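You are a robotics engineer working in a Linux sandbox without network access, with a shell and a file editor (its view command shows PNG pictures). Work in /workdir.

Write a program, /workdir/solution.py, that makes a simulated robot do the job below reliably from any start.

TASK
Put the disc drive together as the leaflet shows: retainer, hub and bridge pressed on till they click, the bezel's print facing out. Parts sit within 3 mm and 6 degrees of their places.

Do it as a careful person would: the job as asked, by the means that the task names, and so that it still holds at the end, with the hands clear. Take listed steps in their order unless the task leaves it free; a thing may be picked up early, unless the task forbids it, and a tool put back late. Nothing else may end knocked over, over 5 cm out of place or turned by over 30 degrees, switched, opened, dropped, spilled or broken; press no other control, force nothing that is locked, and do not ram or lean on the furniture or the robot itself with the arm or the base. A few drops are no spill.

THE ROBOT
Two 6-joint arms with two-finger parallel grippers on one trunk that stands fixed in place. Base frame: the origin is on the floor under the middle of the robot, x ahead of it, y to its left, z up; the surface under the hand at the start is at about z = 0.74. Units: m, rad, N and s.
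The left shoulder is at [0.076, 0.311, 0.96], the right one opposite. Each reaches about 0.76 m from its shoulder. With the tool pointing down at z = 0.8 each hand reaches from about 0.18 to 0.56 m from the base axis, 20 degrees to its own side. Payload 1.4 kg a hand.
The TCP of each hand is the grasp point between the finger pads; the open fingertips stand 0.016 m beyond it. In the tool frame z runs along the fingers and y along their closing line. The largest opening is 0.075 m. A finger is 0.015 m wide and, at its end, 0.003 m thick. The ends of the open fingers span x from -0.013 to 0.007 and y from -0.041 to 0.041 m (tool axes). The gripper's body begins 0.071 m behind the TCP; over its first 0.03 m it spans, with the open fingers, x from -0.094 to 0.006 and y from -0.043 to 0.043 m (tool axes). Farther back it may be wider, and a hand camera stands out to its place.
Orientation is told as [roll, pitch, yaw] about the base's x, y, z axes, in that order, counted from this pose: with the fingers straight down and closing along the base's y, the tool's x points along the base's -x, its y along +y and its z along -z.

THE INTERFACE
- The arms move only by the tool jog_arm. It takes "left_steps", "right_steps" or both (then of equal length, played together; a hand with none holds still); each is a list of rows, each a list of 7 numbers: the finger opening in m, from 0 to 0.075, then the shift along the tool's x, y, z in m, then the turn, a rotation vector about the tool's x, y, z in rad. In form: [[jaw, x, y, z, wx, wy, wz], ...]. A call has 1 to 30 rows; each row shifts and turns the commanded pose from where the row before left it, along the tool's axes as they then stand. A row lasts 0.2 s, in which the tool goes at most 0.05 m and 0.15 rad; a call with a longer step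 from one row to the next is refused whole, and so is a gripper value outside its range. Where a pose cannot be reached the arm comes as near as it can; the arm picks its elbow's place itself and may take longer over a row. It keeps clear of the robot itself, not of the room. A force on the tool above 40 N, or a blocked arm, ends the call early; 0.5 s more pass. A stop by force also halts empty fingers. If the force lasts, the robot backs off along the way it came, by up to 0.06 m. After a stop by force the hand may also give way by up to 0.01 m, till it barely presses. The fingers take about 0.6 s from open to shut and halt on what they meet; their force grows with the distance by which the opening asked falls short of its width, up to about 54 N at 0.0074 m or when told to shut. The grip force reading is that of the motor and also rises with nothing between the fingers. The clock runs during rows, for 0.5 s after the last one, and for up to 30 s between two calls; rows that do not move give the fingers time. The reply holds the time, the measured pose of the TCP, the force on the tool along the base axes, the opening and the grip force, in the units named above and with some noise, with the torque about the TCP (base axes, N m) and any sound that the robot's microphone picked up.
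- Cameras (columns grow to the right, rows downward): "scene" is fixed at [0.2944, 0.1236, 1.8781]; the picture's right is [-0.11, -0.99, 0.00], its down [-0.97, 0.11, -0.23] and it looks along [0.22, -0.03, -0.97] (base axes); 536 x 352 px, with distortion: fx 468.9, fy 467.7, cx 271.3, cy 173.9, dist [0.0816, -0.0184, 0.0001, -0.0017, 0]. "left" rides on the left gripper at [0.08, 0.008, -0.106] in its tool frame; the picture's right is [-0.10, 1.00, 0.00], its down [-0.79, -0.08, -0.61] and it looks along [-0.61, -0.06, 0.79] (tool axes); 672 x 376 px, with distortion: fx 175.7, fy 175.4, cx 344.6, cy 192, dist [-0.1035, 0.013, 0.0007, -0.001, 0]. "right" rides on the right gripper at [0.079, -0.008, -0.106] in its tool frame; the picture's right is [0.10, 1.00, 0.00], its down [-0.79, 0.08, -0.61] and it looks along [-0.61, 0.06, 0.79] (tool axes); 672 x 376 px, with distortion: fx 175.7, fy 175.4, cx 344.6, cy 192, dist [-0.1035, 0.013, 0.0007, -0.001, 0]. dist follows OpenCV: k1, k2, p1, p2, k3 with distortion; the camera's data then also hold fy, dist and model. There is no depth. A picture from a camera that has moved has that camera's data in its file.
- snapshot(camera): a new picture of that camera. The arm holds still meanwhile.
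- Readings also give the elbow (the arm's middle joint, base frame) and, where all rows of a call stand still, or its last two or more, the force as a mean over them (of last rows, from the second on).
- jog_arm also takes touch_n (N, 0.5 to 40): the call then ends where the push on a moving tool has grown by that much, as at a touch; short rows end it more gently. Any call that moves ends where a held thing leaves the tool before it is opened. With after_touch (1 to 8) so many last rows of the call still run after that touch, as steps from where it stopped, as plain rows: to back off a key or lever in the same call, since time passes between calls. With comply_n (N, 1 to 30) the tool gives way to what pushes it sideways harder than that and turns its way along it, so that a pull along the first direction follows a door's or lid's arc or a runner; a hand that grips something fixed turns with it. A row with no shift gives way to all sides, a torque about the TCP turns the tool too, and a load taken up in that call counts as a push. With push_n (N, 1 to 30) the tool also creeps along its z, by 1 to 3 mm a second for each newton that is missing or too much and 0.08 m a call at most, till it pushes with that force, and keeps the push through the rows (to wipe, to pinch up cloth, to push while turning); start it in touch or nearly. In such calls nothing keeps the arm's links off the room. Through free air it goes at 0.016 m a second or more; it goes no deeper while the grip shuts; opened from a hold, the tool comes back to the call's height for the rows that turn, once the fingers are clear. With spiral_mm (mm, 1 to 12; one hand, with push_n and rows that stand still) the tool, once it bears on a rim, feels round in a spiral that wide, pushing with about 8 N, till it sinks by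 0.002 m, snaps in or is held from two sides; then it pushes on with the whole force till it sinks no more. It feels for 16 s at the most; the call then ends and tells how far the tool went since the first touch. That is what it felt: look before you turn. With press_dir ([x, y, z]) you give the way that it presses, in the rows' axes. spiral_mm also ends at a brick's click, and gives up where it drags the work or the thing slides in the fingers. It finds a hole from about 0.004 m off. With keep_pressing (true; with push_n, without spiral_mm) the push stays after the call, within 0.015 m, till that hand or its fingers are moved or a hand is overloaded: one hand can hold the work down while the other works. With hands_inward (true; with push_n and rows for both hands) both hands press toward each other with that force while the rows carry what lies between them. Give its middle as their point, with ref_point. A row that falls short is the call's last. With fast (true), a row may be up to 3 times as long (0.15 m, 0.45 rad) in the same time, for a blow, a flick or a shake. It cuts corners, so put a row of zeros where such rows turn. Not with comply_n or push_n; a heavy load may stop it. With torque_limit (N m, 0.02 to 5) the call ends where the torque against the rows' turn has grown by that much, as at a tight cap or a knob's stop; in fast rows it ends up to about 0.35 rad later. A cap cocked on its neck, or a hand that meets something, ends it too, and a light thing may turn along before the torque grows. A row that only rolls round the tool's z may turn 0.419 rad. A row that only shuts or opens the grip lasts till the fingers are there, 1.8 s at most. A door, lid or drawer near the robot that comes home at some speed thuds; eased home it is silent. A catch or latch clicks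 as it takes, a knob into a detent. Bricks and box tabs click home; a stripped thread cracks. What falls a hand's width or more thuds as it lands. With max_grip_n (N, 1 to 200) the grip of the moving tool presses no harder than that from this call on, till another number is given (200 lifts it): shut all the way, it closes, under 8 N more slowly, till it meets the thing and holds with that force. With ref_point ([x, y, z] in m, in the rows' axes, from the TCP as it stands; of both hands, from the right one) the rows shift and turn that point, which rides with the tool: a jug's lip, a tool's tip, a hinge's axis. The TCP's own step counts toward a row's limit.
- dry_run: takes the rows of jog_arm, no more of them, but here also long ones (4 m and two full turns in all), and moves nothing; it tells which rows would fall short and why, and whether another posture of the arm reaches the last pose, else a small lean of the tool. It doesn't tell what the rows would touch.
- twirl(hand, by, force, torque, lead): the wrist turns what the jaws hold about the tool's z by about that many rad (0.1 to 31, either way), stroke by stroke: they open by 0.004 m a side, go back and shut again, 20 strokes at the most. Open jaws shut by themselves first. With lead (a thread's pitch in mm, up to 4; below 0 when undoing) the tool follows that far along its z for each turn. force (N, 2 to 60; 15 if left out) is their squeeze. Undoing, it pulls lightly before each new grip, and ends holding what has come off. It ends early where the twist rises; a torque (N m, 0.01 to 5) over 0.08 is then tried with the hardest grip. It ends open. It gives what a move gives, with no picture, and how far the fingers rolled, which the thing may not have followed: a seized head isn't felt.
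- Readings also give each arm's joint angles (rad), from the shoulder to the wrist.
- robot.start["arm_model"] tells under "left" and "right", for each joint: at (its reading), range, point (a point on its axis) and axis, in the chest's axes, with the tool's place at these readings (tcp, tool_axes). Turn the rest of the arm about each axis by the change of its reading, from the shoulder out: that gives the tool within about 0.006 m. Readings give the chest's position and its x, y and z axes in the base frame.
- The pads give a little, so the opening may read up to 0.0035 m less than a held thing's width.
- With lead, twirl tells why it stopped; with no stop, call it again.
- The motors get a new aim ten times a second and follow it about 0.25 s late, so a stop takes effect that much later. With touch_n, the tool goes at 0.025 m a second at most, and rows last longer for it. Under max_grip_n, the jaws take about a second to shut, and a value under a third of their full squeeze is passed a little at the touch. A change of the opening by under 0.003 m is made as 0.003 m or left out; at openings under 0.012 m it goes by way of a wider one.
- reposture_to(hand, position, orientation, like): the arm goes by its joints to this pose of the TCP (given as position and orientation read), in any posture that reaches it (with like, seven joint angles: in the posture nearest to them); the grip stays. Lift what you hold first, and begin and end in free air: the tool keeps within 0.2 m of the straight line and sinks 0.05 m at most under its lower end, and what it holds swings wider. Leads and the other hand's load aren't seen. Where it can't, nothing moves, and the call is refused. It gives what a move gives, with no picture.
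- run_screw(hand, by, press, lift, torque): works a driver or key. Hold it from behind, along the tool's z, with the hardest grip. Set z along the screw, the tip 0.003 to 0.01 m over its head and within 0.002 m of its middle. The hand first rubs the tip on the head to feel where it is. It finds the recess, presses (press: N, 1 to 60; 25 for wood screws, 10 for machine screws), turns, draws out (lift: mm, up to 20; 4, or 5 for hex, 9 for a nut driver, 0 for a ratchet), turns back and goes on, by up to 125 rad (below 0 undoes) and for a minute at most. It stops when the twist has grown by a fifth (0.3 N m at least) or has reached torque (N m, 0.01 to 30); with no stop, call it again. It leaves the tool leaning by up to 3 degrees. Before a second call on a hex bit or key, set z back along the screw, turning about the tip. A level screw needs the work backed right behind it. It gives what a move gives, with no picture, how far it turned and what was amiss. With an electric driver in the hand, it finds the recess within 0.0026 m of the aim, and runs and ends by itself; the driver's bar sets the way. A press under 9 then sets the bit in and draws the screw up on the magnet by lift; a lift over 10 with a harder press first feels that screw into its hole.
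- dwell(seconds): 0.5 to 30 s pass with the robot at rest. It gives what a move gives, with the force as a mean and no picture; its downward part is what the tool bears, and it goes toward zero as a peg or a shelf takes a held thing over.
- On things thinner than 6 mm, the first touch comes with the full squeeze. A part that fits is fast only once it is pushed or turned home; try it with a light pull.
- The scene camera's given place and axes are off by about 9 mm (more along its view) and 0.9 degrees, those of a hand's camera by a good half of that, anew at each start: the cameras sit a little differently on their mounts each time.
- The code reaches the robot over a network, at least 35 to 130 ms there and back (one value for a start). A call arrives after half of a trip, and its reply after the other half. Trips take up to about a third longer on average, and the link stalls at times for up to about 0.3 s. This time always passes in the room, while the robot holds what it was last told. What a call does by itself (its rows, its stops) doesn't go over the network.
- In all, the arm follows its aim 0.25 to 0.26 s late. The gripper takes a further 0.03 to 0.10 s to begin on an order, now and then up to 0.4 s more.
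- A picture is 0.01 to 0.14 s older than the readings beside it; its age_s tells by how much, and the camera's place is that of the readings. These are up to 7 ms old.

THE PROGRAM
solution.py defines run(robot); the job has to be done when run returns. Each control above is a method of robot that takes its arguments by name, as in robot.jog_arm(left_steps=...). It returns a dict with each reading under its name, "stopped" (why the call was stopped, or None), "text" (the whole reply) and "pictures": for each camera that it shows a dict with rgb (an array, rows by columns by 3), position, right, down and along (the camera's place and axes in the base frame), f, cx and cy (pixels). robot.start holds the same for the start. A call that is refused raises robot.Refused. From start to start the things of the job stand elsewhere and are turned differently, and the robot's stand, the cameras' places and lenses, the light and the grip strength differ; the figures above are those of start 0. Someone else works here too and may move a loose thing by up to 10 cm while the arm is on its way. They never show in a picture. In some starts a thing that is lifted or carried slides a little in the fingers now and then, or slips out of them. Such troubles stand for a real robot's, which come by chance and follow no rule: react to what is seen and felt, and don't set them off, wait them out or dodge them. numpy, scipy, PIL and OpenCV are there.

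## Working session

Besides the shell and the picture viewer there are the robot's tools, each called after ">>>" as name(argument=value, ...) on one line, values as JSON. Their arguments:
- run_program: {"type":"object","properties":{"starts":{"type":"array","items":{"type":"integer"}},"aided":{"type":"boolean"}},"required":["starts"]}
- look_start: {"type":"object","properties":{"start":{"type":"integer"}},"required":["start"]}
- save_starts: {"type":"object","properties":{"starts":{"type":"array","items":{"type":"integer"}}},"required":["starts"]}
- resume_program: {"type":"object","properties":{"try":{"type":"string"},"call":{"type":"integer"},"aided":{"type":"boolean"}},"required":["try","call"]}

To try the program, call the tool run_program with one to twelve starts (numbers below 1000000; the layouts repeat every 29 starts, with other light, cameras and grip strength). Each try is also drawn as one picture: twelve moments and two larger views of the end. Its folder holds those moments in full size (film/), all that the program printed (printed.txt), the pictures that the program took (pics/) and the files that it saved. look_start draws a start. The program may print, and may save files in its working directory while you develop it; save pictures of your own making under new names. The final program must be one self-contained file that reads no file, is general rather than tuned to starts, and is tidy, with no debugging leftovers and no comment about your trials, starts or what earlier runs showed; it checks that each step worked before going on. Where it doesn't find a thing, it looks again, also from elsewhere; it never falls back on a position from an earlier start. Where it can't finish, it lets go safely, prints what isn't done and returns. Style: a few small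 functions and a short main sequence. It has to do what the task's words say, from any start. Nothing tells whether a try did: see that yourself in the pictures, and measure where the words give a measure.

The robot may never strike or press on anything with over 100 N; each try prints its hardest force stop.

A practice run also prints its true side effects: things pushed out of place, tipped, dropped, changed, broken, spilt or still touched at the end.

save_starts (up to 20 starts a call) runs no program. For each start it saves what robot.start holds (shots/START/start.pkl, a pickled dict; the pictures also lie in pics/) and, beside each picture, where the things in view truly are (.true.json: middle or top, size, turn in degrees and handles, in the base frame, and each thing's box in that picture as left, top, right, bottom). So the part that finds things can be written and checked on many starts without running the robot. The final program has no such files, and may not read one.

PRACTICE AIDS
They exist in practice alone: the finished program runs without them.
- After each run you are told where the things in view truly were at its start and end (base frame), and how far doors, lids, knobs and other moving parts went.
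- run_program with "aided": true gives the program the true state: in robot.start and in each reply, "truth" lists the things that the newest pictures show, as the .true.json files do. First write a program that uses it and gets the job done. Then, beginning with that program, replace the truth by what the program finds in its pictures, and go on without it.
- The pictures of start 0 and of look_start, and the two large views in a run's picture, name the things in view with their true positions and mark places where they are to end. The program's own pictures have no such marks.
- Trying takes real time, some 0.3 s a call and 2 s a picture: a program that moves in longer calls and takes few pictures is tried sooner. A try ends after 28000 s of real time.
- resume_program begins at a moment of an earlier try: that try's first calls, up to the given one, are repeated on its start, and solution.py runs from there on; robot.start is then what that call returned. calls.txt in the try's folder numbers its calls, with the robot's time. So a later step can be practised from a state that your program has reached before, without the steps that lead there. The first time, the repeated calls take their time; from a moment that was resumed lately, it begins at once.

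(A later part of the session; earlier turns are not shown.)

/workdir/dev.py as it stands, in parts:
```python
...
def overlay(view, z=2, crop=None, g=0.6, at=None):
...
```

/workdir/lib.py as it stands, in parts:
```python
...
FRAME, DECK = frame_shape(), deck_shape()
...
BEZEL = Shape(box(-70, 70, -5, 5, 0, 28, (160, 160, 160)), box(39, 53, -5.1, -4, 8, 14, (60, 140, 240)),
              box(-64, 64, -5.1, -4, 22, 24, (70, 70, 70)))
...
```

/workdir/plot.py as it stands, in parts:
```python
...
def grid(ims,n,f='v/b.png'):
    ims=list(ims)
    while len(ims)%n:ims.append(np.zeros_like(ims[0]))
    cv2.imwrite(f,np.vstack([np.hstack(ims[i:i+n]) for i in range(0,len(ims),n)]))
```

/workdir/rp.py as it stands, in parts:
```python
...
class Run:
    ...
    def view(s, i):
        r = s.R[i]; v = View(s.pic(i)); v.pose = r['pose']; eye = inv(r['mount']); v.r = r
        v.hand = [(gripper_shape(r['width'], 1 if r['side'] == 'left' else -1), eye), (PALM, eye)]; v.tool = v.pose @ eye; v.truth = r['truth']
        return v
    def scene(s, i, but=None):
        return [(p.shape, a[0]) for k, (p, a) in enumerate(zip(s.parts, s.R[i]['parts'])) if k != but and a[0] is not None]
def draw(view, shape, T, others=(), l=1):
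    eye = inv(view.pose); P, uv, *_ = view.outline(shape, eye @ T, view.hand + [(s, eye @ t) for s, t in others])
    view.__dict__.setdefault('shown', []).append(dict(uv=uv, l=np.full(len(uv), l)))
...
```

```bash
cd /workdir && cat src/i_handle.py src/k_job.py exp/e6.py dev.py rp.py plot.py build.sh ed.py
```

```text
# ---------------------------------------------------------------- taking, seating and putting down

def tip_height(arm):
    """The height of the fingertips' lowest corner."""
    half = arm.width / 2 + 1.5 * MM
    return apply(arm.tool, list(itertools.product((-6.9 * MM, 5.3 * MM), (-half, half), TIP[2:])))[:, 2].min()


def squared(in_hand, grasp):
    """What the closing pads make of a part's pose in the hand."""
    closing = in_hand[:3, :3] @ unit(grasp.tool[:3, 1] * [1, 1, 0])
    axis = np.cross(closing, (0, 1, 0))
    middle = apply(in_hand, np.add(grasp.hold.point, (0, 0, 14 if grasp.lean else 5)) * MM)
    return pose(middle * [1, 0, 1], turn(unit(axis) * np.arcsin(norm(axis)))) @ pose(-middle) @ in_hand


def reach_for(cell, part, grasp):
    """Bring the open fingers around a part."""
    arm, hold = grasp.arm, grasp.hold
    top = part.shape.corners[:, 2].max() - hold.point[2] * MM
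    goal = lambda height=0: up(height) @ part.pose @ grasp.tool

    def measure(height=0):
        spot_part(cell, cell.look(arm, track=False), part)
        return goal(height)

    arm.jaw = grasp.opening
    go_over(cell, arm, goal(), max(SAFE, TABLE + hold.point[2] * MM + top + 0.05))
    part.cov = part.spread(6, 2, 0.01, 0.05) ** 2
    arm.glide(measure(top + 8 * MM), pace=0.02)
    line_up(arm, lambda: measure(top + 3 * MM), 3 * MM, 0.03)
    arm.glide(goal(5 * MM))
    for attempt in range(4):
        height = line_up(arm, measure, 1.2 * MM, 0.02)
        if hold.rests:
            touch_down(arm, height)
            miss = tip_height(arm) - apply(part.pose, np.array(hold.point) * MM)[2]
            log('  touched', miss * 1e3, np.sqrt(np.diag(part.cov)) * 1e3)  # DEV
            if abs(miss) > 7 * MM:
                break
            gain = part.cov[:, 2] / (part.cov[2, 2] + (0.1 * MM) ** 2)
            part.pose, part.cov = part.pose @ step(gain * miss), part.cov - np.outer(gain, part.cov[2])
        else:
            sink(arm, height)
        off = apply(inv(arm.tool) @ measure(), TIP) - TIP
        log('  around', off * 1e3)  # DEV
        if np.hypot(off[0], off[2]) < 2.5 * MM and abs(off[1]) < 3.5 * MM:
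            return
    raise Trouble('the fingers did not get around the ' + part.name)


def take(cell, part, grasp):
    arm = grasp.arm
    reach_for(cell, part, grasp)
    part.gripped = part.in_hand = squared(inv(arm.tool) @ part.pose, grasp)
    arm.grip(0, max_grip_n=45 if part.turns or part.clicks else 25)
    log('  gripped', arm.width * 1e3, grasp.hold.width, 'at', part.in_hand[:3, 3] * 1e3)  # DEV
    if not -4 < arm.width / MM - grasp.hold.width < 3 + 15 * abs(grasp.lean):
        raise Trouble('the fingers missed the ' + part.name)
    arm.held, arm.held_width = part, arm.width
    check_hold(cell, arm, cell.look(arm, track=False))


def check_hold(cell, arm, view):
    """Measure where the part sits between the fingers."""
    part = arm.held
    if arm.width < 4 * MM:
        raise Trouble(f'the {part.name} slipped out')
    B = part.spread(2, 0.3, 0.02, 0.02) if part.turns else part.spread(1.5, 0.01, 1e-4, 0)
    T, quality, _ = locate(view, part.shape, arm.tool @ part.gripped, B, cell.scene(but=part), tries=2)
    T1 = T  # DEV
    T = on_hole(view, T, part.hole)
    log('  hold', quality, unstep(inv(arm.tool @ part.gripped) @ T) * 1e3, 'hole', (inv(arm.tool) @ T - inv(arm.tool) @ T1)[:2, 3] * 1e3, versus(cell, view, part, T))  # DEV
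    part.in_hand = inv(arm.tool) @ T


def seat_part(cell, arm, seat):
    """Thread the held part onto its seat. Where it lands on top instead, that tells its distance from the camera."""
    part = arm.held
    entry = lambda height=0: cell.frame.pose @ seat @ up(part.depth * MM + height) @ inv(part.in_hand)
    sunk = lambda: (entry() - arm.tool)[2, 3]

    def measure():
        view = cell.look(arm)
        if not view.quality:
            raise Trouble('the frame is out of sight')
        check_hold(cell, arm, view)
        return entry()

    go_over(cell, arm, entry(), max(SAFE, apply(entry(0.03), TIP)[2]))
    measure()
    arm.glide(entry(7 * MM))
    for attempt in range(10):
        aside = pose(np.r_[cell.rng.normal(0, 0.7 * MM, 2), 0] * (attempt > 2))
        height = line_up(arm, lambda: aside @ measure(), (0.6 if part.turns else 0.4) * MM, part.radius * (part.turns > 0))
        if sink(arm, height + 7 * MM) > 3 * MM:
            sink(arm, 8 * MM)
        cell.jostle()
        measure()
        log(' SUNK', attempt, sunk() * 1e3, unstep(inv(cell.frame.pose @ seat) @ arm.tool @ part.in_hand) * 1e3)  # DEV
        if sunk() > 3 * MM:
            break
        ray = (part.in_hand - arm.mount)[:3, 3]
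        part.gripped = part.in_hand = pose(ray * sunk() / (arm.tool[2, :3] @ ray)) @ part.in_hand
    else:
        raise Trouble(f'the {part.name} does not go on')
    clicks = arm.clicks
    if part.depth * MM - sunk() > 3 * MM:
        arm.glide(entry(-part.depth * MM), pace=0.005)
    for force in (10, 16, 24) if part.clicks else (3,):
        if arm.clicks == clicks:
            press(arm, force)
    cell.jostle()
    measure()
    log(' HOME', arm.clicks - clicks, sunk() * 1e3 - part.depth)  # DEV
    if abs(sunk() - part.depth * MM) > 4 * MM:
        raise Trouble(f'the {part.name} does not go home')
    part.in_frame = seat


def let_go(cell, arm, by):
    cell.scene()
    arm.held = None
    arm.grip(min(arm.width + by, 0.075))
    rise(arm, max(SAFE, apply(arm.tool, TIP)[2] + 0.04))


def put_down(cell, arm, place):
    tool = place @ inv(arm.held.in_hand)
    go_over(cell, arm, tool, max(SAFE, apply(tool, TIP)[2] + 0.06))
    check_hold(cell, arm, cell.look(arm, track=False))
    arm.glide(up(6 * MM) @ tool)
    touch_down(arm, (arm.tool - tool)[2, 3])
    let_go(cell, arm, GAPE)
# ---------------------------------------------------------------- the job

def recover(cell):
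    """Put down what is still held, and get both hands open and up."""
    for arm in cell.arms:
        part = arm.held
        if part and arm.width > 4 * MM:
            try:
                put_down(cell, arm, best_place(cell, part, arm, inv(part.in_hand), *free_places(cell, part))[1])
            except Trouble:
                log(traceback.format_exc())  # DEV
                pass
        if arm.held or apply(arm.tool, TIP)[2] < SAFE - 0.01:
            let_go(cell, arm, GAPE * (arm.jaw == 0))


def persist(cell, action, part):
    """Try an action until it reports that it is done, each time a little differently."""
    cell.whim = 0.0
    for attempt in range(4):
        try:
            log('STEP', action.__name__, part.name, attempt)  # DEV
            find(cell, part)
            if action(cell, part, attempt):
                return
        except Trouble as trouble:
            log('TROUBLE', trouble, [f.name for f in traceback.extract_tb(trouble.__traceback__)])  # DEV
            cell.whim += 0.5
            recover(cell)
    print('FAILED', part.name)


def shift(cell, part, places, costs):
    grasp, place = plan_shift(cell, part, places, costs)
    take(cell, part, grasp)
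    put_down(cell, grasp.arm, place)


def on_bench(part):
    return (abs(apply(inv(BENCH) @ part.pose, part.shape.points)[:, :2]) < [0.095, 0.127]).all(1).any()


def clear_away(cell, part, attempt):
    if not on_bench(part):
        return True
    shift(cell, part, *free_places(cell, part))


def fetch_frame(cell, frame, attempt):
    off = unstep(inv(BENCH) @ frame.pose)
    if norm(off[:2]) < 0.015 and abs(off[5]) < 0.1:
        return True
    try:
        shift(cell, frame, np.array([BENCH]), np.zeros(1))
    finally:
        cell.frame_moved()


def install(cell, part, attempt):
    cost, grasp, seat = plan_seating(cell, part)
    if cost > 2 + attempt:
        return shift(cell, part, *free_places(cell, part))
    log('PART', part.name, cost, grasp.arm.side, np.pi - tilt_of(grasp.tool))  # DEV
    take(cell, part, grasp)
    seat_part(cell, grasp.arm, seat)
    let_go(cell, grasp.arm, 10 * MM)
    view = cell.look(grasp.arm)
    log('DONE', part.name, versus(cell, view, part, part.pose))  # DEV
    return True


def assemble(cell):
    survey(cell)
    for part in cell.parts:
        persist(cell, clear_away, part)
    persist(cell, fetch_frame, cell.frame)
    for part in cell.parts:
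        persist(cell, install, part)
def from_truth(cell,part,t):
    G=cell.frame.pose@inv(true_pose(TRUTH['frame']))@true_pose(t) if part is not cell.frame else true_pose(t)
    return flat(*G[:2,3],TABLE,yaw_of(G) if part.turns or part.pose is None else yaw_of(part.pose))
def spot_part(cell, view, part):
    t=truth_of(view.truth,part,part.pose)
    if t and part.cov[0,0]>(5*MM)**2 and part is not cell.frame:
        G=from_truth(cell,part,t);d=norm((G-part.pose)[:2,3])
        if d>.008:
            log('  TRUTH used',d*1e3,t);part.pose=G
            if d>.03:raise Trouble('moved')
    B=np.linalg.cholesky(part.cov+part.spread(.6,.3,.002,.003)**2)
    T,q,cov=locate(view,part.shape,part.pose,B,cell.scene(but=part),tries=3)
    log('  spot',part.name,q,unstep(inv(part.pose)@T)*1e3,'z',(T[2,3]-TABLE)*1e3,t and t['tilt']);part.pose=T;part.cov=np.linalg.inv(.25*np.linalg.inv(cov)+.75*np.linalg.inv(B@B.T))
def find(cell,part):pass
def survey(c):
    seen=[]
    for a in c.arms:park(a)
    for a in c.arms:
        for p,yaw in (((.42,.25*a.mirror,.9),0),((.3,.1*a.mirror,.9),-.5),((.38,.05*a.mirror,.83),-.5)):
            go_over(c,a,flat(*p,yaw*a.mirror)@pose(R=DOWN),p[2]);seen+=c.look(a).truth
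    seen+=c.robot.snapshot(camera='scene')['truth']
    for p in c.parts:
        if p.pose is None:
            p.pose=from_truth(c,p,next(t for t in seen if t['name'].endswith(p.name) and all(o.pose is None or norm(o.pose[:2,3]-t['centre'][:2])>.02 for o in c.parts)))
def run(robot):
    c=Cell(robot,robot.start);use_truth(c,robot.start['truth'])
    try:assemble(c)
    finally:pickle.dump(REC,open('rec.pkl','wb'));pickle.dump(PLAYS,open('plays.pkl','wb'))
import pickle, time, os, traceback
np.set_printoptions(precision=2, suppress=True, linewidth=200)
def log(*a):
    with open('log.txt', 'a') as f:
        print(*[round(float(x), 3) if isinstance(x, (float, np.floating)) else x for x in a], file=f)
def overlay(view, z=2, crop=None, g=0.6, at=None):
    im = cv2.resize((255 * (view.rgb[..., ::-1] / 255.) ** g).astype(np.uint8), None, fx=z, fy=z, interpolation=cv2.INTER_CUBIC)
    dbgs = [d for d in getattr(view, 'shown', []) if d]
    for d in dbgs:
        for p, l in zip(d['uv'], d['l']):
            cv2.circle(im, tuple((((p + .5) * z - .5) * 16).round().astype(int)), 12, (0, 255, 0) if l > 0.3 else (0, 0, 255), -1, cv2.LINE_AA, 4)
    if crop:
        if at is None:
            uv = dbgs[-1]['uv']; at = (uv.min(0) + uv.max(0)) / 2
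        im = cv2.getRectSubPix(im, crop, tuple(float(round(a * z)) + .5 for a in at))
    return np.ascontiguousarray(im[::-1, ::-1])
def true_pose(t):
    return flat(*t['centre'][:2], t['foot_top_z'][0], np.radians(t['yaw']))
REC = []; TRUTH = {}; CALLS = [0]
PLAYS = []
def heard(arm, reply, aims):
    PLAYS.append((arm.side, np.array(aims), arm.q, arm.force, arm.width, len(REC))); CALLS[0] += 1
    CALLS[0] += 1; TRUTH['clock'] = reply['clock']
    odd = [l for l in reply['text'].split('\n') if not l.startswith(('left', 'right', 'chest', 'clock'))]
    if odd or reply['stopped']: log('  !!', reply['clock'], reply['stopped'], odd)
def record(cell, arm, view):
    CALLS[0] += 1
    for t in view.truth or []:
        if t['name'] == 'drive frame': TRUTH['frame'] = t
    view.n = len(REC)
    REC.append(dict(side=arm.side, q=arm.q, pose=view.pose, width=arm.width, mount=arm.mount, truth=view.truth, tf=TRUTH.get('frame'), quality=view.quality, error=arm.error,
                    parts=[(p.pose, p.in_frame, p.in_hand if arm.held is p else None) for p in [cell.frame] + cell.parts]))
    log('    look', view.n, 'call', CALLS[0], 't', TRUTH.get('clock'), arm.side, 'q', view.quality, 'odd', round(getattr(view, 'odd', 0)), 'slack', (unstep(arm.slack) * 1e3).round(1))
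def truth_of(truth, part, near):
    ts = [t for t in truth or [] if t['name'].endswith(part.name)]
    return min(ts, key=lambda t: norm(t['centre'] - near[:3, 3])) if ts else None
def versus(cell, view, part, T):
    t = truth_of(view.truth, part, T)
    if not t or 'frame' not in TRUTH: return ''
    mine = apply(inv(cell.frame.pose) @ T, (0, 0, t['size'][2] / 2)); true = apply(inv(true_pose(TRUTH['frame'])), t['centre'])
    return f"err {((mine - true) * 1e3).round(1)} true-seat {((true - [0, 0, t['size'][2] / 2]) * 1e3 - part.seat).round(1)} tilt {t['tilt']}"
def use_truth(c, tr):
    tr = list(tr); TRUTH['frame'] = tr[0]; c.frame.pose = true_pose(tr.pop(0)); c.table = Table()
    for p in c.parts:
        t = truth_of(tr, p, BENCH @ pose(np.array(p.seat) * MM * [9, 1, 1]))
        if t: tr.remove(t); p.pose = true_pose(t)
    ob = [np.zeros((0, 3))]
    for t in tr:
        s = np.array(t['size']) * 1e3; big = 8 * ('caddy' not in t['name']); sh = Shape(box(-s[0] / 2 - big, s[0] / 2 + big, -s[1] / 2 - big, s[1] / 2 + big, 0, s[2], ANY))
        for dx in (0, .064, .128)[:3 if big else 1]:
            T = pose((dx, 0, 0)) @ true_pose(t); ob.append(apply(T, sh.points[::3])); cv2.fillConvexPoly(c.table.plain, footprint(sh, T), 0)
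    c.obstacles = np.vstack(ob); c.table.plain[:, int(.89 / GRAIN):] = 0
"""replay helpers for recorded runs"""
from lib import *
import glob, json
from plot import panel, grid
class Run:
    def __init__(s, d):
        s.d = glob.glob('runs/' + d)[0]; s.R = pickle.load(open(s.d + '/rec.pkl', 'rb'))
        s.files = [f for f in sorted(glob.glob(s.d + '/pics/*.png'), key=lambda f: int(os.path.basename(f).split('_')[0])) if '/000_' not in f and 'scene' not in f]
        s.parts = [frame_part()] + leaflet()
    def pic(s, i):
        f = s.files[i]; p = json.load(open(f[:-3] + 'json')); p['rgb'] = cv2.imread(f)[..., ::-1].copy(); return p
    def view(s, i):
        r = s.R[i]; v = View(s.pic(i)); v.pose = r['pose']; eye = inv(r['mount']); v.r = r
        v.hand = [(gripper_shape(r['width'], 1 if r['side'] == 'left' else -1), eye), (PALM, eye)]; v.tool = v.pose @ eye; v.truth = r['truth']
        return v
    def scene(s, i, but=None):
        return [(p.shape, a[0]) for k, (p, a) in enumerate(zip(s.parts, s.R[i]['parts'])) if k != but and a[0] is not None]
def draw(view, shape, T, others=(), l=1):
    eye = inv(view.pose); P, uv, *_ = view.outline(shape, eye @ T, view.hand + [(s, eye @ t) for s, t in others])
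    view.__dict__.setdefault('shown', []).append(dict(uv=uv, l=np.full(len(uv), l)))
def px(view, P): return view.pixels(apply(inv(view.pose), P))
def held(v): return next((k for k, a in enumerate(v.r['parts']) if a[2] is not None), None)
import numpy as np,cv2
COL=[(200,0,0),(0,0,220),(0,150,0),(0,150,220),(180,0,180),(120,120,0),(0,0,0)]
def panel(series,title='',w=400,h=300,line=True):
    im=np.full((h,w,3),255,np.uint8)
    X=np.concatenate([s[0] for s in series]);Y=np.concatenate([s[1] for s in series])
    x0,x1,y0,y1=np.nanmin(X),np.nanmax(X),np.nanmin(Y),np.nanmax(Y);x1+=1e-9;y1+=1e-9
    f=lambda x,y:(int(40+(x-x0)/(x1-x0)*(w-50)),int(h-20-(y-y0)/(y1-y0)*(h-40)))
    def ticks(a,b):
        st=10**np.floor(np.log10((b-a)/4));st*=[k for k in (1,2,5,10) if (b-a)/(st*k)<8][0]
        return np.arange(np.ceil(a/st),np.floor(b/st)+1)*st
    for x in ticks(x0,x1): cv2.line(im,f(x,y0),f(x,y1),(225,)*3);cv2.putText(im,f'{x:g}',(f(x,y0)[0]-8,h-5),0,0.35,(0,0,0))
    for y in ticks(y0,y1): cv2.line(im,f(x0,y),f(x1,y),(225,)*3);cv2.putText(im,f'{y:g}',(2,f(x0,y)[1]+4),0,0.35,(0,0,0))
    for i,(x,y) in enumerate(series):
        P=[f(a,b) for a,b in zip(x,y) if np.isfinite(a+b)]
        if line:cv2.polylines(im,[np.array(P)],False,COL[i%7],1,cv2.LINE_AA)
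        for p in P:cv2.circle(im,p,2,COL[i%7],-1)
    cv2.putText(im,title,(45,14),0,0.45,(0,0,0))
    return im
def grid(ims,n,f='v/b.png'):
    ims=list(ims)
    while len(ims)%n:ims.append(np.zeros_like(ims[0]))
    cv2.imwrite(f,np.vstack([np.hstack(ims[i:i+n]) for i in range(0,len(ims),n)]))
#!/bin/bash
# build.sh [experiment.py]: lib.py = sources + dev helpers; solution.py = lib.py + experiment
cd /workdir; (for f in src/*.py; do cat $f; echo; echo; done; cat dev.py) > lib.py; cat lib.py $1 > solution.py </dev/null; python3 -c "import ast;ast.parse(open('solution.py').read())"
def sub(f,*pairs):
    s=open(f).read()
    for a,b in pairs:
        assert a in s,(f,a);s=s.replace(a,b)
    open(f,'w').write(s)
def between(f,a,b,new):
    s=open(f).read();i=s.index(a);j=s.index(b,i) if b else len(s);open(f,'w').write(s[:i]+new+s[j:])
```

```bash
cd /workdir && grep -E "STEP|SHIFT|PART|TROUBLE|touched|around|gripped|SUNK|HOME|DONE|!!" runs/014_start28/log.txt | cut -c1-190 | grep -v "STEP clear_away"
```

```text
SHIFT grey gear left (0, 0, 4) tilt 0.0 lean 0.0 cost 0.039 0.08 elbow 1.583 [0.3  0.01] -> [0.42 0.2 ]
  touched -1.809 [0.39 0.21 0.68 9.73 9.1  0.26]
  around [-0.95 -0.1   0.33]
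  gripped 12.1 14 at [-2.45  0.   19.83]
STEP fetch_frame frame 0
SHIFT frame left (-68.3, 6, 27) tilt 0.6 lean 0.0 cost 1.035 0.136 elbow 1.175 [ 0.56 -0.02] -> [0.34 0.  ]
  around [2.04 0.99 2.36]
  around [1.91 0.95 2.13]
  around [3.13 1.77 1.16]
  around [ 1.21 -0.26  1.39]
  gripped 12.9 12.5 at [ 26.55 -68.3   35.87]
STEP fetch_frame frame 1
STEP install blue damper 0
PART blue damper 0.872 left 0.15
  touched -4.782 [ 0.43  1.16  1.31 10.91 10.8   0.24]
  around [-2.81  0.54  0.65]
  touched -0.718 [ 0.36  0.62  0.55 11.59 11.4   0.32]
  around [ 0.91 -0.45  0.33]
  gripped 14.4 14 at [ 1.48 -0.   16.54]
 SUNK 0 0.154 [-0.19  0.1  17.85  7.73 -2.39 -0.05]
 SUNK 1 -0.276 [-0.22  0.05 18.28  7.32 -3.84  0.65]
 SUNK 2 9.198 [-0.49 -0.33  8.77 18.94 -5.21 -3.  ]
 HOME 0 -0.813
DONE blue damper err [ 0.1  1.5 -1.6] true-seat [-1.  -1.   1.5] tilt 1
STEP install blue damper 0
PART blue damper 1.594 left 0.2
  touched -4.9 [ 1.08  0.44  1.15 11.1  11.22  0.28]
  around [-6.78 -0.94  1.32]
  touched -0.578 [ 0.63  0.38  0.55 11.69 11.86  0.35]
  around [-0.92 -0.79  0.35]
  gripped 14.0 14 at [ 0.34 -0.   16.67]
 SUNK 0 6.222 [  0.71  -0.47  11.72 -10.39 -13.59   0.02]
 HOME 0 -0.518
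DONE blue damper err [ 0.2  0.2 -1.5] true-seat [-1.  -0.   1.5] tilt 1
STEP install orange damper 0
PART orange damper 0.263 left 0.0
  touched -6.422 [ 0.62  0.67  1.26 10.92 10.91  0.26]
  around [-8.22  0.12 -0.01]
  touched -0.758 [ 0.39  0.41  0.57 11.5  11.44  0.33]
  around [0.56 0.62 0.13]
  gripped 13.3 14 at [-0.94 -0.   15.61]
 SUNK 0 11.586 [-0.07  0.11  6.4  -4.73 20.33 -0.56]
 HOME 0 -0.511
DONE orange damper err [ 0.1 -0.3 -0.5] true-seat [ 0.  -0.   0.5] tilt 1
STEP install orange damper 0
SHIFT orange damper left (0, 0, 0) tilt 0.5 lean 0.0 cost 0.794 0.517 elbow 1.368 [0.59 0.29] -> [ 0.41 -0.12]
  touched -2.712 [ 0.35  1.43  0.85 11.49 11.39  0.32]
  around [-2.97  0.4   2.02]
  touched -0.516 [ 0.36  0.91  0.49 12.05 11.94  0.37]
  around [ 2.   -0.12 -0.6 ]
  gripped 12.9 14 at [ 7.07 -0.   15.  ]
STEP install orange damper 1
PART orange damper 0.422 right 0.0
  touched -6.869 [ 0.98  0.37  1.43 10.81 10.9   0.24]
  around [-5.93  1.01  0.21]
  touched -1.322 [ 0.58  0.35  0.68 11.7  11.9   0.35]
  around [ 0.39 -0.52  0.17]
  gripped 14.0 14 at [-1.11 -0.   15.69]
 SUNK 0 4.364 [-0.07 -0.46 13.63  6.8   2.64  1.22]
 HOME 0 0.079
DONE orange damper err [-0.6 -0.6 -0.5] true-seat [1.  1.  0.5] tilt 1
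STEP install white gear 0
PART white gear 0.528 left 0.0
  touched 1.773 [0.54 0.26 0.83 9.85 9.26 0.22]
  around [ 1.58 -1.39  0.43]
  gripped 12.1 14 at [ 0.13  0.   19.94]
 SUNK 0 10.376 [-0.44 -0.79  4.65 -9.59 26.69  4.5 ]
 HOME 0 0.381
DONE white gear err [-0.3 -0.1 -0. ] true-seat [ 0. -0.  0.] tilt 1
STEP install yellow gear 0
PART yellow gear 0.321 right 0.0
  touched -0.002 [ 0.47  0.39  0.92 10.09  9.86  0.24]
  around [2.28 1.15 0.22]
  gripped 12.5 14 at [ 0.85 -0.   19.74]
 SUNK 0 5.051 [  0.77  -0.06   9.97 -13.46 -13.29  -1.73]
 HOME 0 0.45
DONE yellow gear err [ 0. -0. -0.] true-seat [-0. -0.  0.] tilt 1
STEP install grey gear 0
PART grey gear 0.133 left 0.0
  touched 1.965 [0.39 0.21 0.64 9.54 8.57 0.24]
  around [1.77 0.29 0.75]
  gripped 12.1 14 at [ 0.26 -0.   20.25]
 SUNK 0 9.237 [  0.31  -0.05  11.79  13.36 -23.66   5.45]
 HOME 0 0.513
DONE grey gear err [ 0.9 -0.2 -0. ] true-seat [-1. -0.  0.] tilt 1
STEP install retainer 0
PART retainer 0.47 left 0.0
  touched 3.724 [ 0.89  0.32  1.22 10.98 10.98  0.3 ]
  around [1.74 3.16 0.65]
  gripped 12.5 14 at [ 0.24  0.   16.14]
 SUNK 0 5.847 [-0.27 -0.1   1.17 -1.95 14.02  4.75]
  !! 545.7 None ['heard: snap']
 HOME 1 0.081
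DONE retainer err [-0.2  0.8 -0.5] true-seat [-0.  -0.7  0.5] tilt 1
STEP install deck 0
SHIFT deck left (0, -29, 2.6) tilt 0.75 lean 0.0 cost 1.726 0.85 elbow 1.16 [0.63 0.14] -> [0.5  0.16]
TROUBLE the hand does not settle ['persist', 'install', 'shift', 'take', 'reach_for', 'line_up']
STEP install deck 1
SHIFT deck left (0, -29, 2.6) tilt 0.8 lean 0.0 cost 1.824 0.891 elbow 1.22 [0.63 0.14] -> [0.41 0.19]
  touched 0.288 [0.08 0.12 0.08 1.66 1.51 1.87]
  around [ 2.37  0.56 -0.58]
  gripped 23.0 24 at [28.94 -7.51 -3.16]
STEP install deck 2
PART deck 0.678 left 0.05
  touched 0.743 [0.12 0.11 0.19 3.66 3.3  2.27]
  around [-0.03  1.79  1.15]
  gripped 27.3 31.5 at [ -0.73 -17.7   19.56]
TROUBLE the fingers missed the deck ['persist', 'install', 'take']
STEP install deck 3
PART deck 0.872 left 0.0
  touched -0.006 [0.11 0.11 0.19 3.76 3.41 2.24]
  around [-0.02  2.18  1.37]
  gripped 27.7 31.5 at [ -1.5  -17.7   19.48]
 SUNK 0 5.638 [-0.57 -0.49  1.49 -6.04  2.96 -3.66]
 HOME 0 -1.259
DONE deck err [ 0.6  1.1 -1. ] true-seat [-0.6 -1.   1. ] tilt 1
STEP install hub 0
PART hub 0.386 left 0.15
  touched 0.882 [ 0.29  0.65  0.79  9.69 10.08  0.24]
  around [ 3.32 -0.27  0.38]
  touched 1.168 [0.25 0.44 0.5  8.96 9.79 0.32]
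  around [ 4.1  -0.04  0.25]
  touched 1.455 [0.25 0.45 0.5  8.65 9.64 0.37]
  around [3.06 0.19 0.23]
  touched 1.103 [0.26 0.41 0.46 8.57 9.55 0.41]
  around [1.71 0.41 0.5 ]
  gripped 25.7 28 at [ 2.26 -0.   16.73]
 SUNK 0 5.702 [-0.17 -0.25  2.3  -6.52 14.74  1.15]
  !! 716.5 None ['heard: snap']
 HOME 1 -0.834
DONE hub err [ 0.9  0.7 -2.5] true-seat [-1.1 -1.   2.5] tilt 1
STEP install bridge 0
PART bridge 0.308 right 0.0
  touched 0.049 [0.11 0.13 0.29 9.93 4.03 2.28]
  around [ 0.34 -0.05  1.72]
  gripped 37.1 38 at [-1.16 -0.   17.22]
 SUNK 0 6.355 [ 0.4  -0.39  1.65 15.13 -2.88 -2.26]
  !! 768.7 None ['heard: snap']
 HOME 1 0.421
DONE bridge err [ 0.4  1.1 -2. ] true-seat [-0.1 -1.   2. ] tilt 1
STEP install clamp 0
PART clamp 0.079 right 0.0
  around [-0.81 -0.03 -0.63]
  gripped 30.4 32 at [-2.42 -0.   24.86]
 SUNK 0 4.625 [  0.59   0.72   3.36   3.44 -24.13   0.17]
 HOME 0 -0.928
DONE clamp err [-1.1  0.9 -2.5] true-seat [ 0.9 -1.   2.5] tilt 1
STEP install bezel 0
PART bezel 1.129 right 0.2
  touched 2.064 [0.45 0.22 0.68 5.91 6.23 2.83]
  around [ 3.18 -1.79  0.39]
  touched 0.941 [0.39 0.21 0.59 5.55 6.22 2.76]
  around [ 1.4  -1.18  1.11]
  gripped 9.4 10 at [ 2.67 -0.   17.43]
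TROUBLE the frame is out of sight ['persist', 'install', 'seat_part', 'line_up', '<lambda>', 'measure']
  !! 860.1 stopped in row 1 (right hand): the force on the tool passed its limit at 40 N (the readings are from after the stop); the commanded pose is now the measured one ['stops so far: 1,
  !! 861.0 None ['stops so far: 1, the hardest at 40 N']
  !! 863.8 None ['stops so far: 1, the hardest at 40 N']
STEP install bezel 1
PART bezel 0.799 right 0.0
  !! 865.6 None ['stops so far: 1, the hardest at 40 N']
  !! 867.5 None ['stops so far: 1, the hardest at 40 N']
  !! 869.0 None ['stops so far: 1, the hardest at 40 N']
  !! 870.5 None ['stops so far: 1, the hardest at 40 N']
  !! 872.0 None ['stops so far: 1, the hardest at 40 N']
  !! 873.5 None ['stops so far: 1, the hardest at 40 N']
  !! 875.4 None ['stops so far: 1, the hardest at 40 N']
  !! 876.9 None ['stops so far: 1, the hardest at 40 N']
  !! 878.5 None ['stops so far: 1, the hardest at 40 N']
  !! 879.9 None ['stops so far: 1, the hardest at 40 N']
  !! 881.5 None ['stops so far: 1, the hardest at 40 N']
  !! 883.0 None ['stops so far: 1, the hardest at 40 N']
  !! 884.5 None ['stops so far: 1, the hardest at 40 N']
  !! 886.0 None ['stops so far: 1, the hardest at 40 N']
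  !! 887.5 None ['stops so far: 1, the hardest at 40 N']
  !! 889.1 None ['stops so far: 1, the hardest at 40 N']
  !! 890.6 None ['stops so far: 1, the hardest at 40 N']
  !! 892.2 None ['stops so far: 1, the hardest at 40 N']
  !! 893.8 None ['stops so far: 1, the hardest at 40 N']
  !! 895.4 None ['stops so far: 1, the hardest at 40 N']
  !! 896.9 None ['stops so far: 1, the hardest at 40 N']
  !! 898.4 None ['stops so far: 1, the hardest at 40 N']
  !! 900.0 None ['stops so far: 1, the hardest at 40 N']
TROUBLE the hand does not settle ['persist', 'install', 'take', 'reach_for', 'line_up']
  !! 900.8 None ['stops so far: 1, the hardest at 40 N']
  !! 903.6 None ['stops so far: 1, the hardest at 40 N']
STEP install bezel 2
PART bezel 0.923 right 0.0
  !! 905.2 None ['stops so far: 1, the hardest at 40 N']
  !! 907.2 None ['stops so far: 1, the hardest at 40 N']
  !! 908.6 None ['stops so far: 1, the hardest at 40 N']
  !! 910.1 None ['stops so far: 1, the hardest at 40 N']
  !! 911.6 None ['stops so far: 1, the hardest at 40 N']
  !! 913.5 None ['stops so far: 1, the hardest at 40 N']
  !! 915.0 None ['stops so far: 1, the hardest at 40 N']
  !! 916.6 None ['stops so far: 1, the hardest at 40 N']
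  !! 918.1 None ['stops so far: 1, the hardest at 40 N']
  !! 919.7 None ['stops so far: 1, the hardest at 40 N']
  !! 921.2 None ['stops so far: 1, the hardest at 40 N']
  !! 922.7 None ['stops so far: 1, the hardest at 40 N']
  !! 924.3 None ['stops so far: 1, the hardest at 40 N']
  !! 925.8 None ['stops so far: 1, the hardest at 40 N']
  !! 927.3 None ['stops so far: 1, the hardest at 40 N']
  !! 928.9 None ['stops so far: 1, the hardest at 40 N']
  !! 930.4 None ['stops so far: 1, the hardest at 40 N']
  !! 931.9 None ['stops so far: 1, the hardest at 40 N']
  !! 933.5 None ['stops so far: 1, the hardest at 40 N']
  !! 935.0 None ['stops so far: 1, the hardest at 40 N']
  !! 936.5 None ['stops so far: 1, the hardest at 40 N']
  !! 938.1 None ['stops so far: 1, the hardest at 40 N']
TROUBLE the hand does not settle ['persist', 'install', 'take', 'reach_for', 'line_up']
  !! 938.9 None ['stops so far: 1, the hardest at 40 N']
  !! 941.7 None ['stops so far: 1, the hardest at 40 N']
STEP install bezel 3
PART bezel 1.375 right 0.0
  !! 943.3 None ['stops so far: 1, the hardest at 40 N']
  !! 945.2 None ['stops so far: 1, the hardest at 40 N']
  !! 946.8 None ['stops so far: 1, the hardest at 40 N']
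  !! 948.4 None ['stops so far: 1, the hardest at 40 N']
  !! 949.9 None ['stops so far: 1, the hardest at 40 N']
  !! 951.4 None ['stops so far: 1, the hardest at 40 N']
  !! 952.8 None ['stops so far: 1, the hardest at 40 N']
  !! 954.3 None ['stops so far: 1, the hardest at 40 N']
  !! 955.8 None ['stops so far: 1, the hardest at 40 N']
  !! 957.7 None ['stops so far: 1, the hardest at 40 N']
  !! 959.2 None ['stops so far: 1, the hardest at 40 N']
  !! 960.7 None ['stops so far: 1, the hardest at 40 N']
  !! 962.2 None ['stops so far: 1, the hardest at 40 N']
  !! 963.8 None ['stops so far: 1, the hardest at 40 N']
  !! 965.3 None ['stops so far: 1, the hardest at 40 N']
  !! 966.8 None ['stops so far: 1, the hardest at 40 N']
  !! 968.4 None ['stops so far: 1, the hardest at 40 N']
  !! 969.9 None ['stops so far: 1, the hardest at 40 N']
  !! 971.4 None ['stops so far: 1, the hardest at 40 N']
  !! 972.9 None ['stops so far: 1, the hardest at 40 N']
  !! 974.5 None ['stops so far: 1, the hardest at 40 N']
  !! 976.0 None ['stops so far: 1, the hardest at 40 N']
  !! 977.5 None ['stops so far: 1, the hardest at 40 N']
  !! 979.1 None ['stops so far: 1, the hardest at 40 N']
  !! 980.8 None ['stops so far: 1, the hardest at 40 N']
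  !! 982.3 None ['stops so far: 1, the hardest at 40 N']
TROUBLE the hand does not settle ['persist', 'install', 'take', 'reach_for', 'line_up']
  !! 983.1 None ['stops so far: 1, the hardest at 40 N']
  !! 985.9 None ['stops so far: 1, the hardest at 40 N']
```

View /workdir/runs/014_start28/film.png

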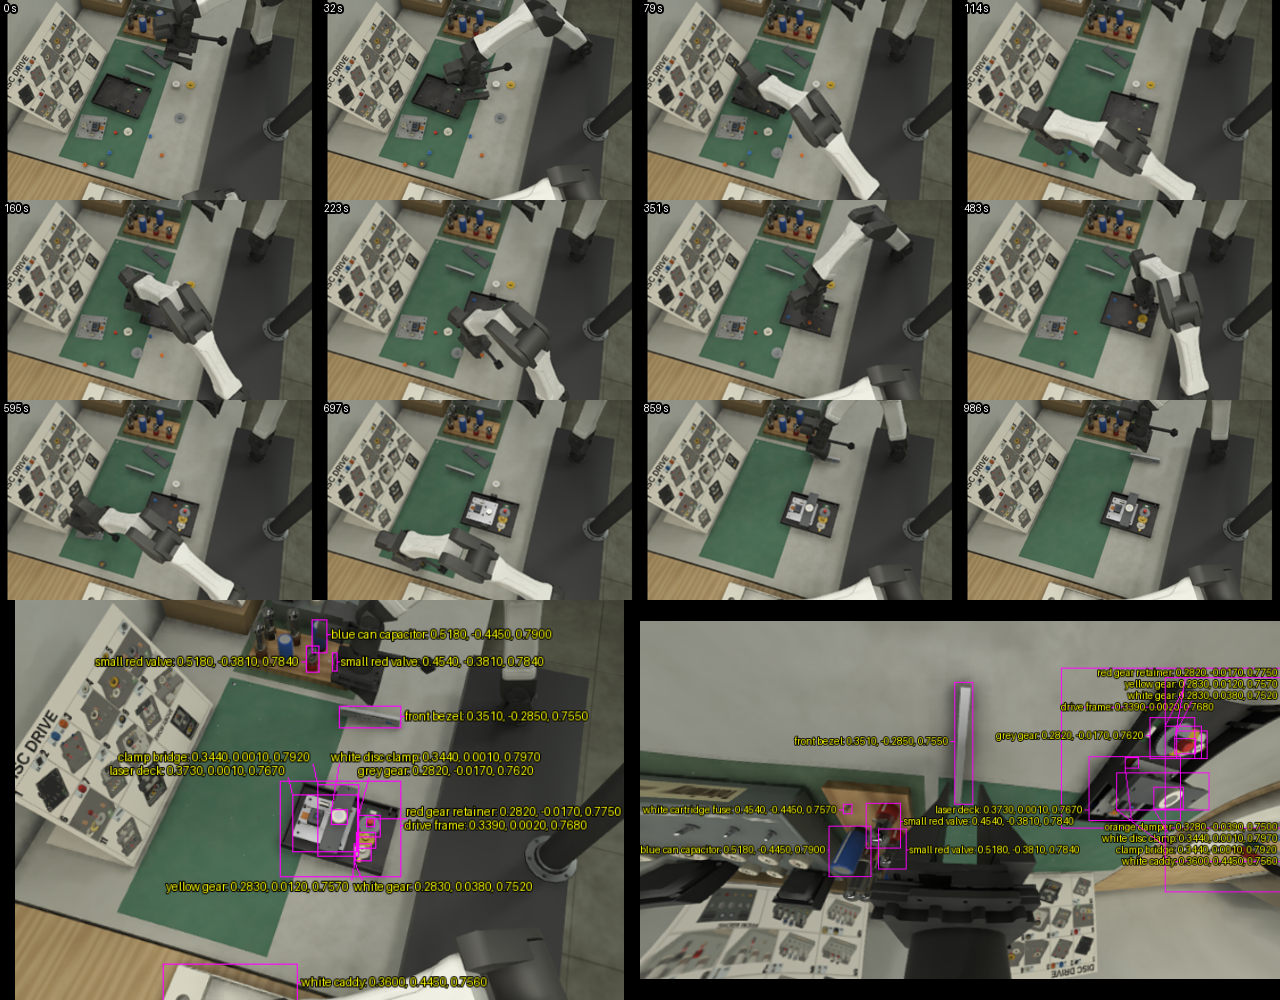

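```bash
cd /workdir && sed -i "s/l.startswith(('left', 'right', 'chest', 'clock'))/l.startswith(('left', 'right', 'chest', 'clock', 'stops so'))/" dev.py; for s in 28 8 4; do grep -v "None \['stops so far[^']*'\]" runs/014_start$s/log.txt > runs/014_start$s/l.txt; done; awk '/STEP install bezel 0/{f=1} f' runs/014_start28/l.txt | cut -c1-170 | head -90
```

```text
STEP install bezel 0
PART bezel 1.129 right 0.2
    look 308 call 1111 t 816.3 right q 0 odd 0 slack [0. 0. 0. 0. 0. 0.]
  spot bezel 0.811 [ -1.53  -3.69  -1.83 -43.39  10.49 -10.87] z -1.332 0
    look 309 call 1114 t 818.2 right q 0 odd 0 slack [0. 0. 0. 0. 0. 0.]
  spot bezel 0.645 [-0.04  2.8  -0.5  -1.4   4.28 -1.91] z -1.954 0
  line_up 0 height -2.823 off [-1.36 -0.86 -8.82 -1.07 -5.93  0.79]
   nudge [  0.   -16.6   37.05 -42.49   2.32  -0.  ] left [ -2.   -10.6    3.05  -2.49   2.32   0.  ]
    look 310 call 1117 t 819.7 right q 0 odd 0 slack [0. 0. 0. 0. 0. 0.]
  spot bezel 0.616 [-0.33 -1.06  0.95  0.32  3.54 -0.16] z -0.952 0
  line_up 1 height -0.286 off [ 0.3  -0.56 -0.05 -3.05 -1.27 -1.68]
   nudge [  0.   -11.11  -0.    -0.     0.     0.  ] left [  0.   -10.11   0.     0.     0.     0.  ]
    look 311 call 1120 t 821.2 right q 0 odd 0 slack [0. 0. 0. 0. 0. 0.]
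  spot bezel 0.636 [-0.25 -0.03 -0.05  0.21  0.99 -0.18] z -0.997 0
  line_up 2 height 0.245 off [ 0.57 -0.55 -0.03 -3.11 -2.35 -1.94]
   nudge [  0.   -10.02  -0.    -0.     0.     0.  ] left [  0.   -10.02   0.     0.     0.     0.  ]
    look 312 call 1123 t 822.7 right q 0 odd 0 slack [0. 0. 0. 0. 0. 0.]
  spot bezel 0.601 [ 0.1   0.08 -0.09 -0.08  0.3  -0.23] z -1.097 0
  line_up 3 height 0.334 off [ 0.51 -0.6  -0.04 -3.37 -2.09 -2.18]
   nudge [ 0.   -9.81 -0.   -0.    0.    0.  ] left [ 0.   -2.81  0.    0.    0.    0.  ]
    look 313 call 1126 t 824.2 right q 0 odd 0 slack [0. 0. 0. 0. 0. 0.]
  spot bezel 0.606 [ 0.55  0.11  0.45  2.12 -0.88  2.37] z -0.668 0
  line_up 4 height 3.179 off [-0.24 -0.71 -0.1  -3.66  0.7   0.1 ]
    look 314 call 1129 t 826.0 right q 0 odd 0 slack [0. 0. 0. 0. 0. 0.]
  spot bezel 0.487 [ -1.55  -1.01  -1.33 -24.26   7.28  -1.42] z -1.927 0
  line_up 0 height 8.094 off [  5.29   3.94   0.72  18.73 -19.7    2.51]
   nudge [  0.     0.    -0.   -23.9  -13.17   0.  ] left [ 0.    0.    0.   -2.9   0.83  0.  ]
    look 315 call 1132 t 827.6 right q 0 odd 0 slack [0. 0. 0. 0. 0. 0.]
  spot bezel 0.452 [ 0.69  0.25  0.8   0.41 -2.84  0.27] z -1.158 0
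  line_up 1 height 7.278 off [-0.37 -0.27 -0.06 -1.3   1.4  -0.33]
  sink 14.278 short 9.994 [ 0.  9.  0. -2.  0.  0.]
  touched 2.064 [0.45 0.22 0.68 5.91 6.23 2.83]
    look 316 call 1135 t 829.3 right q 0 odd 0 slack [0. 0. 0. 0. 0. 0.]
  spot bezel 0.41 [ 0.1   0.55 -0.06  1.78 -1.62  0.49] z 0.737 0
  around [ 3.18 -1.79  0.39]
    look 317 call 1136 t 829.3 right q 0 odd 0 slack [0. 0. 0. 0. 0. 0.]
  spot bezel 0.413 [ 0.02  0.03 -0.09  2.29 -1.56  0.73] z 0.645 0
  line_up 0 height 0.992 off [-2.71 -1.29 -0.34 -5.81 10.18  1.9 ]
   nudge [ 0.   -8.44  0.   11.37  2.38 -2.58] left [-1.   -3.44  0.   -9.63 -2.62 -1.58]
    look 318 call 1139 t 831.0 right q 0 odd 0 slack [0. 0. 0. 0. 0. 0.]
  spot bezel 0.528 [-0.35 -1.13 -0.9  -2.11  6.24  2.57] z -0.171 0
  line_up 1 height 4.294 off [  3.3    1.85   0.39   8.48 -12.67   3.29]
   nudge [  0.     0.     0.   -14.44  -5.5   -2.05] left [ 1.    0.    0.   -5.44 -0.5  -2.05]
    look 319 call 1142 t 832.5 right q 0 odd 0 slack [0. 0. 0. 0. 0. 0.]
  spot bezel 0.442 [-0.16  0.59 -0.23  1.03  1.69 -2.51] z -0.437 0
  line_up 2 height -1.577 off [-1.24 -0.44 -6.05  0.92 -5.57  0.42]
   nudge [  0.   -13.92  26.81 -32.42   0.    -0.  ] left [ 0.    2.08  5.81 -4.42  0.    0.  ]
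    look 320 call 1145 t 834.0 right q 0 odd 0 slack [0. 0. 0. 0. 0. 0.]
  spot bezel 0.479 [-0.47 -0.1   0.09  1.91  0.74 -0.54] z -0.326 0
  line_up 3 height 7.286 off [ 0.1  -0.16 -0.01 -0.88 -0.43 -0.26]
  sink 14.286 short 9.53 [ 0. 10.  2.  0.  0.  0.]
  touched 0.941 [0.39 0.21 0.59 5.55 6.22 2.76]
    look 321 call 1148 t 835.8 right q 0 odd 0 slack [0. 0. 0. 0. 0. 0.]
  spot bezel 0.382 [ 0.6   0.7  -0.33 -0.62  3.21 -0.83] z 0.193 0
  around [ 1.4  -1.18  1.11]
  gripped 9.4 10 at [ 2.67 -0.   17.43]
    look 322 call 1151 t 837.2 right q 0 odd 0 slack [0. 0. 0. 0. 0. 0.]
  hold 0.512 [  1.22  -0.86  -0.01 -15.11  -3.65  -5.88] hole [0. 0.] err [-1.3  1.2 -0.6] true-seat [153.7 285.7  -2. ] tilt 4
    look 323 call 1156 t 844.3 right q 0.485 odd 7 slack [ 0.4 -0.1  0.2  8.7 -5.6 -0.3]
  hold 0.5 [  1.11  -0.2   -0.06 -15.15  18.12 -12.75] hole [0. 0.] err [-0.9  0.9 -2.1] true-seat [ 3.7  1.  79. ] tilt 2
    look 324 call 1159 t 847.1 right q 0 odd 0 slack [0. 0. 0. 0. 0. 0.]
TROUBLE the frame is out of sight ['persist', 'install', 'seat_part', 'line_up', '<lambda>', 'measure']
    look 325 call 1164 t 854.9 right q 0 odd 0 slack [0. 0. 0. 0. 0. 0.]
  hold 0.512 [  1.78  -0.68   0.35 -10.15 -14.97  -8.33] hole [0. 0.] err [-3.  -0.  -1.6] true-seat [287.7 117.   79. ] tilt 3
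  sink 12.094 short 5.73 [-1. 23. -7. -3.  0.  0.]
  !! 860.1 stopped in row 1 (right hand): the force on the tool passed its limit at 40 N (the readings are from after the stop); the commanded pose is now the measured on
Traceback (most recent call last):
  File "solution.py", line 1099, in persist
    if action(cell, part, attempt):
       ~~~~~~^^^^^^^^^^^^^^^^^^^^^
  File "solution.py", line 1140, in install
    seat_part(cell, grasp.arm, seat)
    ~~~~~~~~~^^^^^^^^^^^^^^^^^^^^^^^
  File "solution.py", line 1034, in seat_part
    height = line_up(arm, lambda: aside @ measure(), (0.6 if part.turns else 0.4) * MM, part.radius * (part.turns > 0))
  File "solution.py", line 891, in line_up
    way = arm.solve(measure()) - arm.q
                    ~~~~~~~^^
  File "solution.py", line 1034, in <lambda>
    height = line_up(arm, lambda: aside @ measure(), (0.6 if part.turns else 0.4) * MM, part.radius * (part.turns > 0))
                                          ~~~~~~~^^
  File "solution.py", line 1025, in measure
    raise Trouble('the frame is out of sight')
<run_path>.Trouble: the frame is out of sight

During handling of the above exception, another exception occurred:

Traceback (most recent call last):
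  File "solution.py", line 1084, in recover
    put_down(cell, arm, best_place(cell, part, arm, inv(part.in_hand), *free_places(cell, part))[1])
```

```bash
cd /workdir && cat > an.py <<'E'
from rp import *
r=Run('014_start28');ims=[]
for i in (315,322,323,324):
    v=r.view(i);sc=r.scene(i)
    if i>322: draw(v,FRAME,sc[0][1],sc[1:])
    draw(v,BEZEL,sc[-1][1],sc[:-1],0)
    ims.append(overlay(v,2,(800,600),at=(344,200)))
grid(ims,2)
E
python3 an.py; awk '/STEP install bezel 1/{f=1} f' runs/014_start28/l.txt | grep -v look | cut -c1-170 | head -30
```

```text
STEP install bezel 1
PART bezel 0.799 right 0.0
  spot bezel 0.616 [ 0.34 -0.24 -1.52  0.37 16.97 -4.08] z -0.964 1
  spot bezel 0.578 [ -1.48  -0.77  -6.68 -15.17  17.07   3.56] z -7.691 1
  line_up 0 height 7.532 off [  8.79   0.91  -1.62   5.11 -34.49   2.54]
   nudge [  0.     0.     0.   -34.59  -3.69  -2.59] left [-2.    0.    2.    5.41  5.31  0.41]
  spot bezel 0.612 [-2.05 -0.45 -3.49  3.49 22.72  0.33] z -11.212 1
  line_up 1 height 3.014 off [ -3.29  -1.15  -8.44  -5.44 -13.84  -2.28]
   nudge [  0.     0.    41.44 -55.13   6.07   2.12] left [  2.     0.   -14.56   7.87   4.07   1.12]
  spot bezel 0.567 [-0.88  0.54 -1.14  0.8   3.38 -0.31] z -12.348 1
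  line_up 2 height 1.153 off [  3.86  -0.48  -0.54  -2.78 -15.05   0.39]
   nudge [  0.   -14.22   0.   -14.91   3.37  -0.  ] left [ 0.   14.78  0.    4.09  3.37  0.  ]
  spot bezel 0.631 [-0.2  -0.   -0.93  0.97 17.01  1.37] z -13.272 1
  line_up 3 height 10.146 off [-0.19 -0.64 -0.   -3.19  0.66  1.6 ]
   nudge [ 0.   18.31  0.    0.85  3.02 -1.86] left [ 0.   -0.69  0.   -1.15  0.02 -0.86]
  spot bezel 0.623 [-0.08 -0.13 -0.01  0.64 13.62 -2.23] z -13.275 1
  line_up 4 height 4.669 off [ 0.37  0.11 -0.04  0.34 -1.39 -1.48]
  spot bezel 0.55 [-0.34  0.75  1.62  2.14 -0.73 -5.92] z -11.647 1
  line_up 0 height 9.932 off [ 14.27  -0.05  -1.88  -2.25 -55.37  -5.65]
   nudge [  0.    18.37   0.   -55.43   4.56   5.48] left [ -2.    18.37   0.   -55.43   2.56   2.48]
  spot bezel 0.565 [-0.07 -0.23  0.77  1.71  1.98  0.55] z -10.871 1
  line_up 1 height 9.225 off [ 13.71  -0.15  -1.81  -2.51 -53.24  -4.08]
   nudge [  0.    15.74   0.   -53.22   4.79   3.9 ] left [  2.    15.74   0.   -53.22   4.79   1.9 ]
  spot bezel 0.557 [-0.06  0.57  0.68  1.78  2.89 -1.35] z -10.185 1
  line_up 2 height 8.614 off [ 13.22  -0.28  -1.75  -2.63 -51.4   -1.53]
   nudge [  0.    13.46   0.   -51.31   4.64   0.  ] left [  0.    13.46   0.   -51.31   4.64   0.  ]
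  spot bezel 0.544 [-0.08 -0.    0.4   0.38  3.47 -0.03] z -9.781 1
  line_up 3 height 8.246 off [ 12.97  -0.29  -1.71  -2.65 -50.44  -1.58]
   nudge [  0.    12.09   0.   -50.35   4.62   0.  ] left [ -4.    12.09   0.   -50.35   3.62   0.  ]
  spot bezel 0.543 [-0.11 -0.91  0.2   0.26  3.58  2.77] z -9.574 1
```

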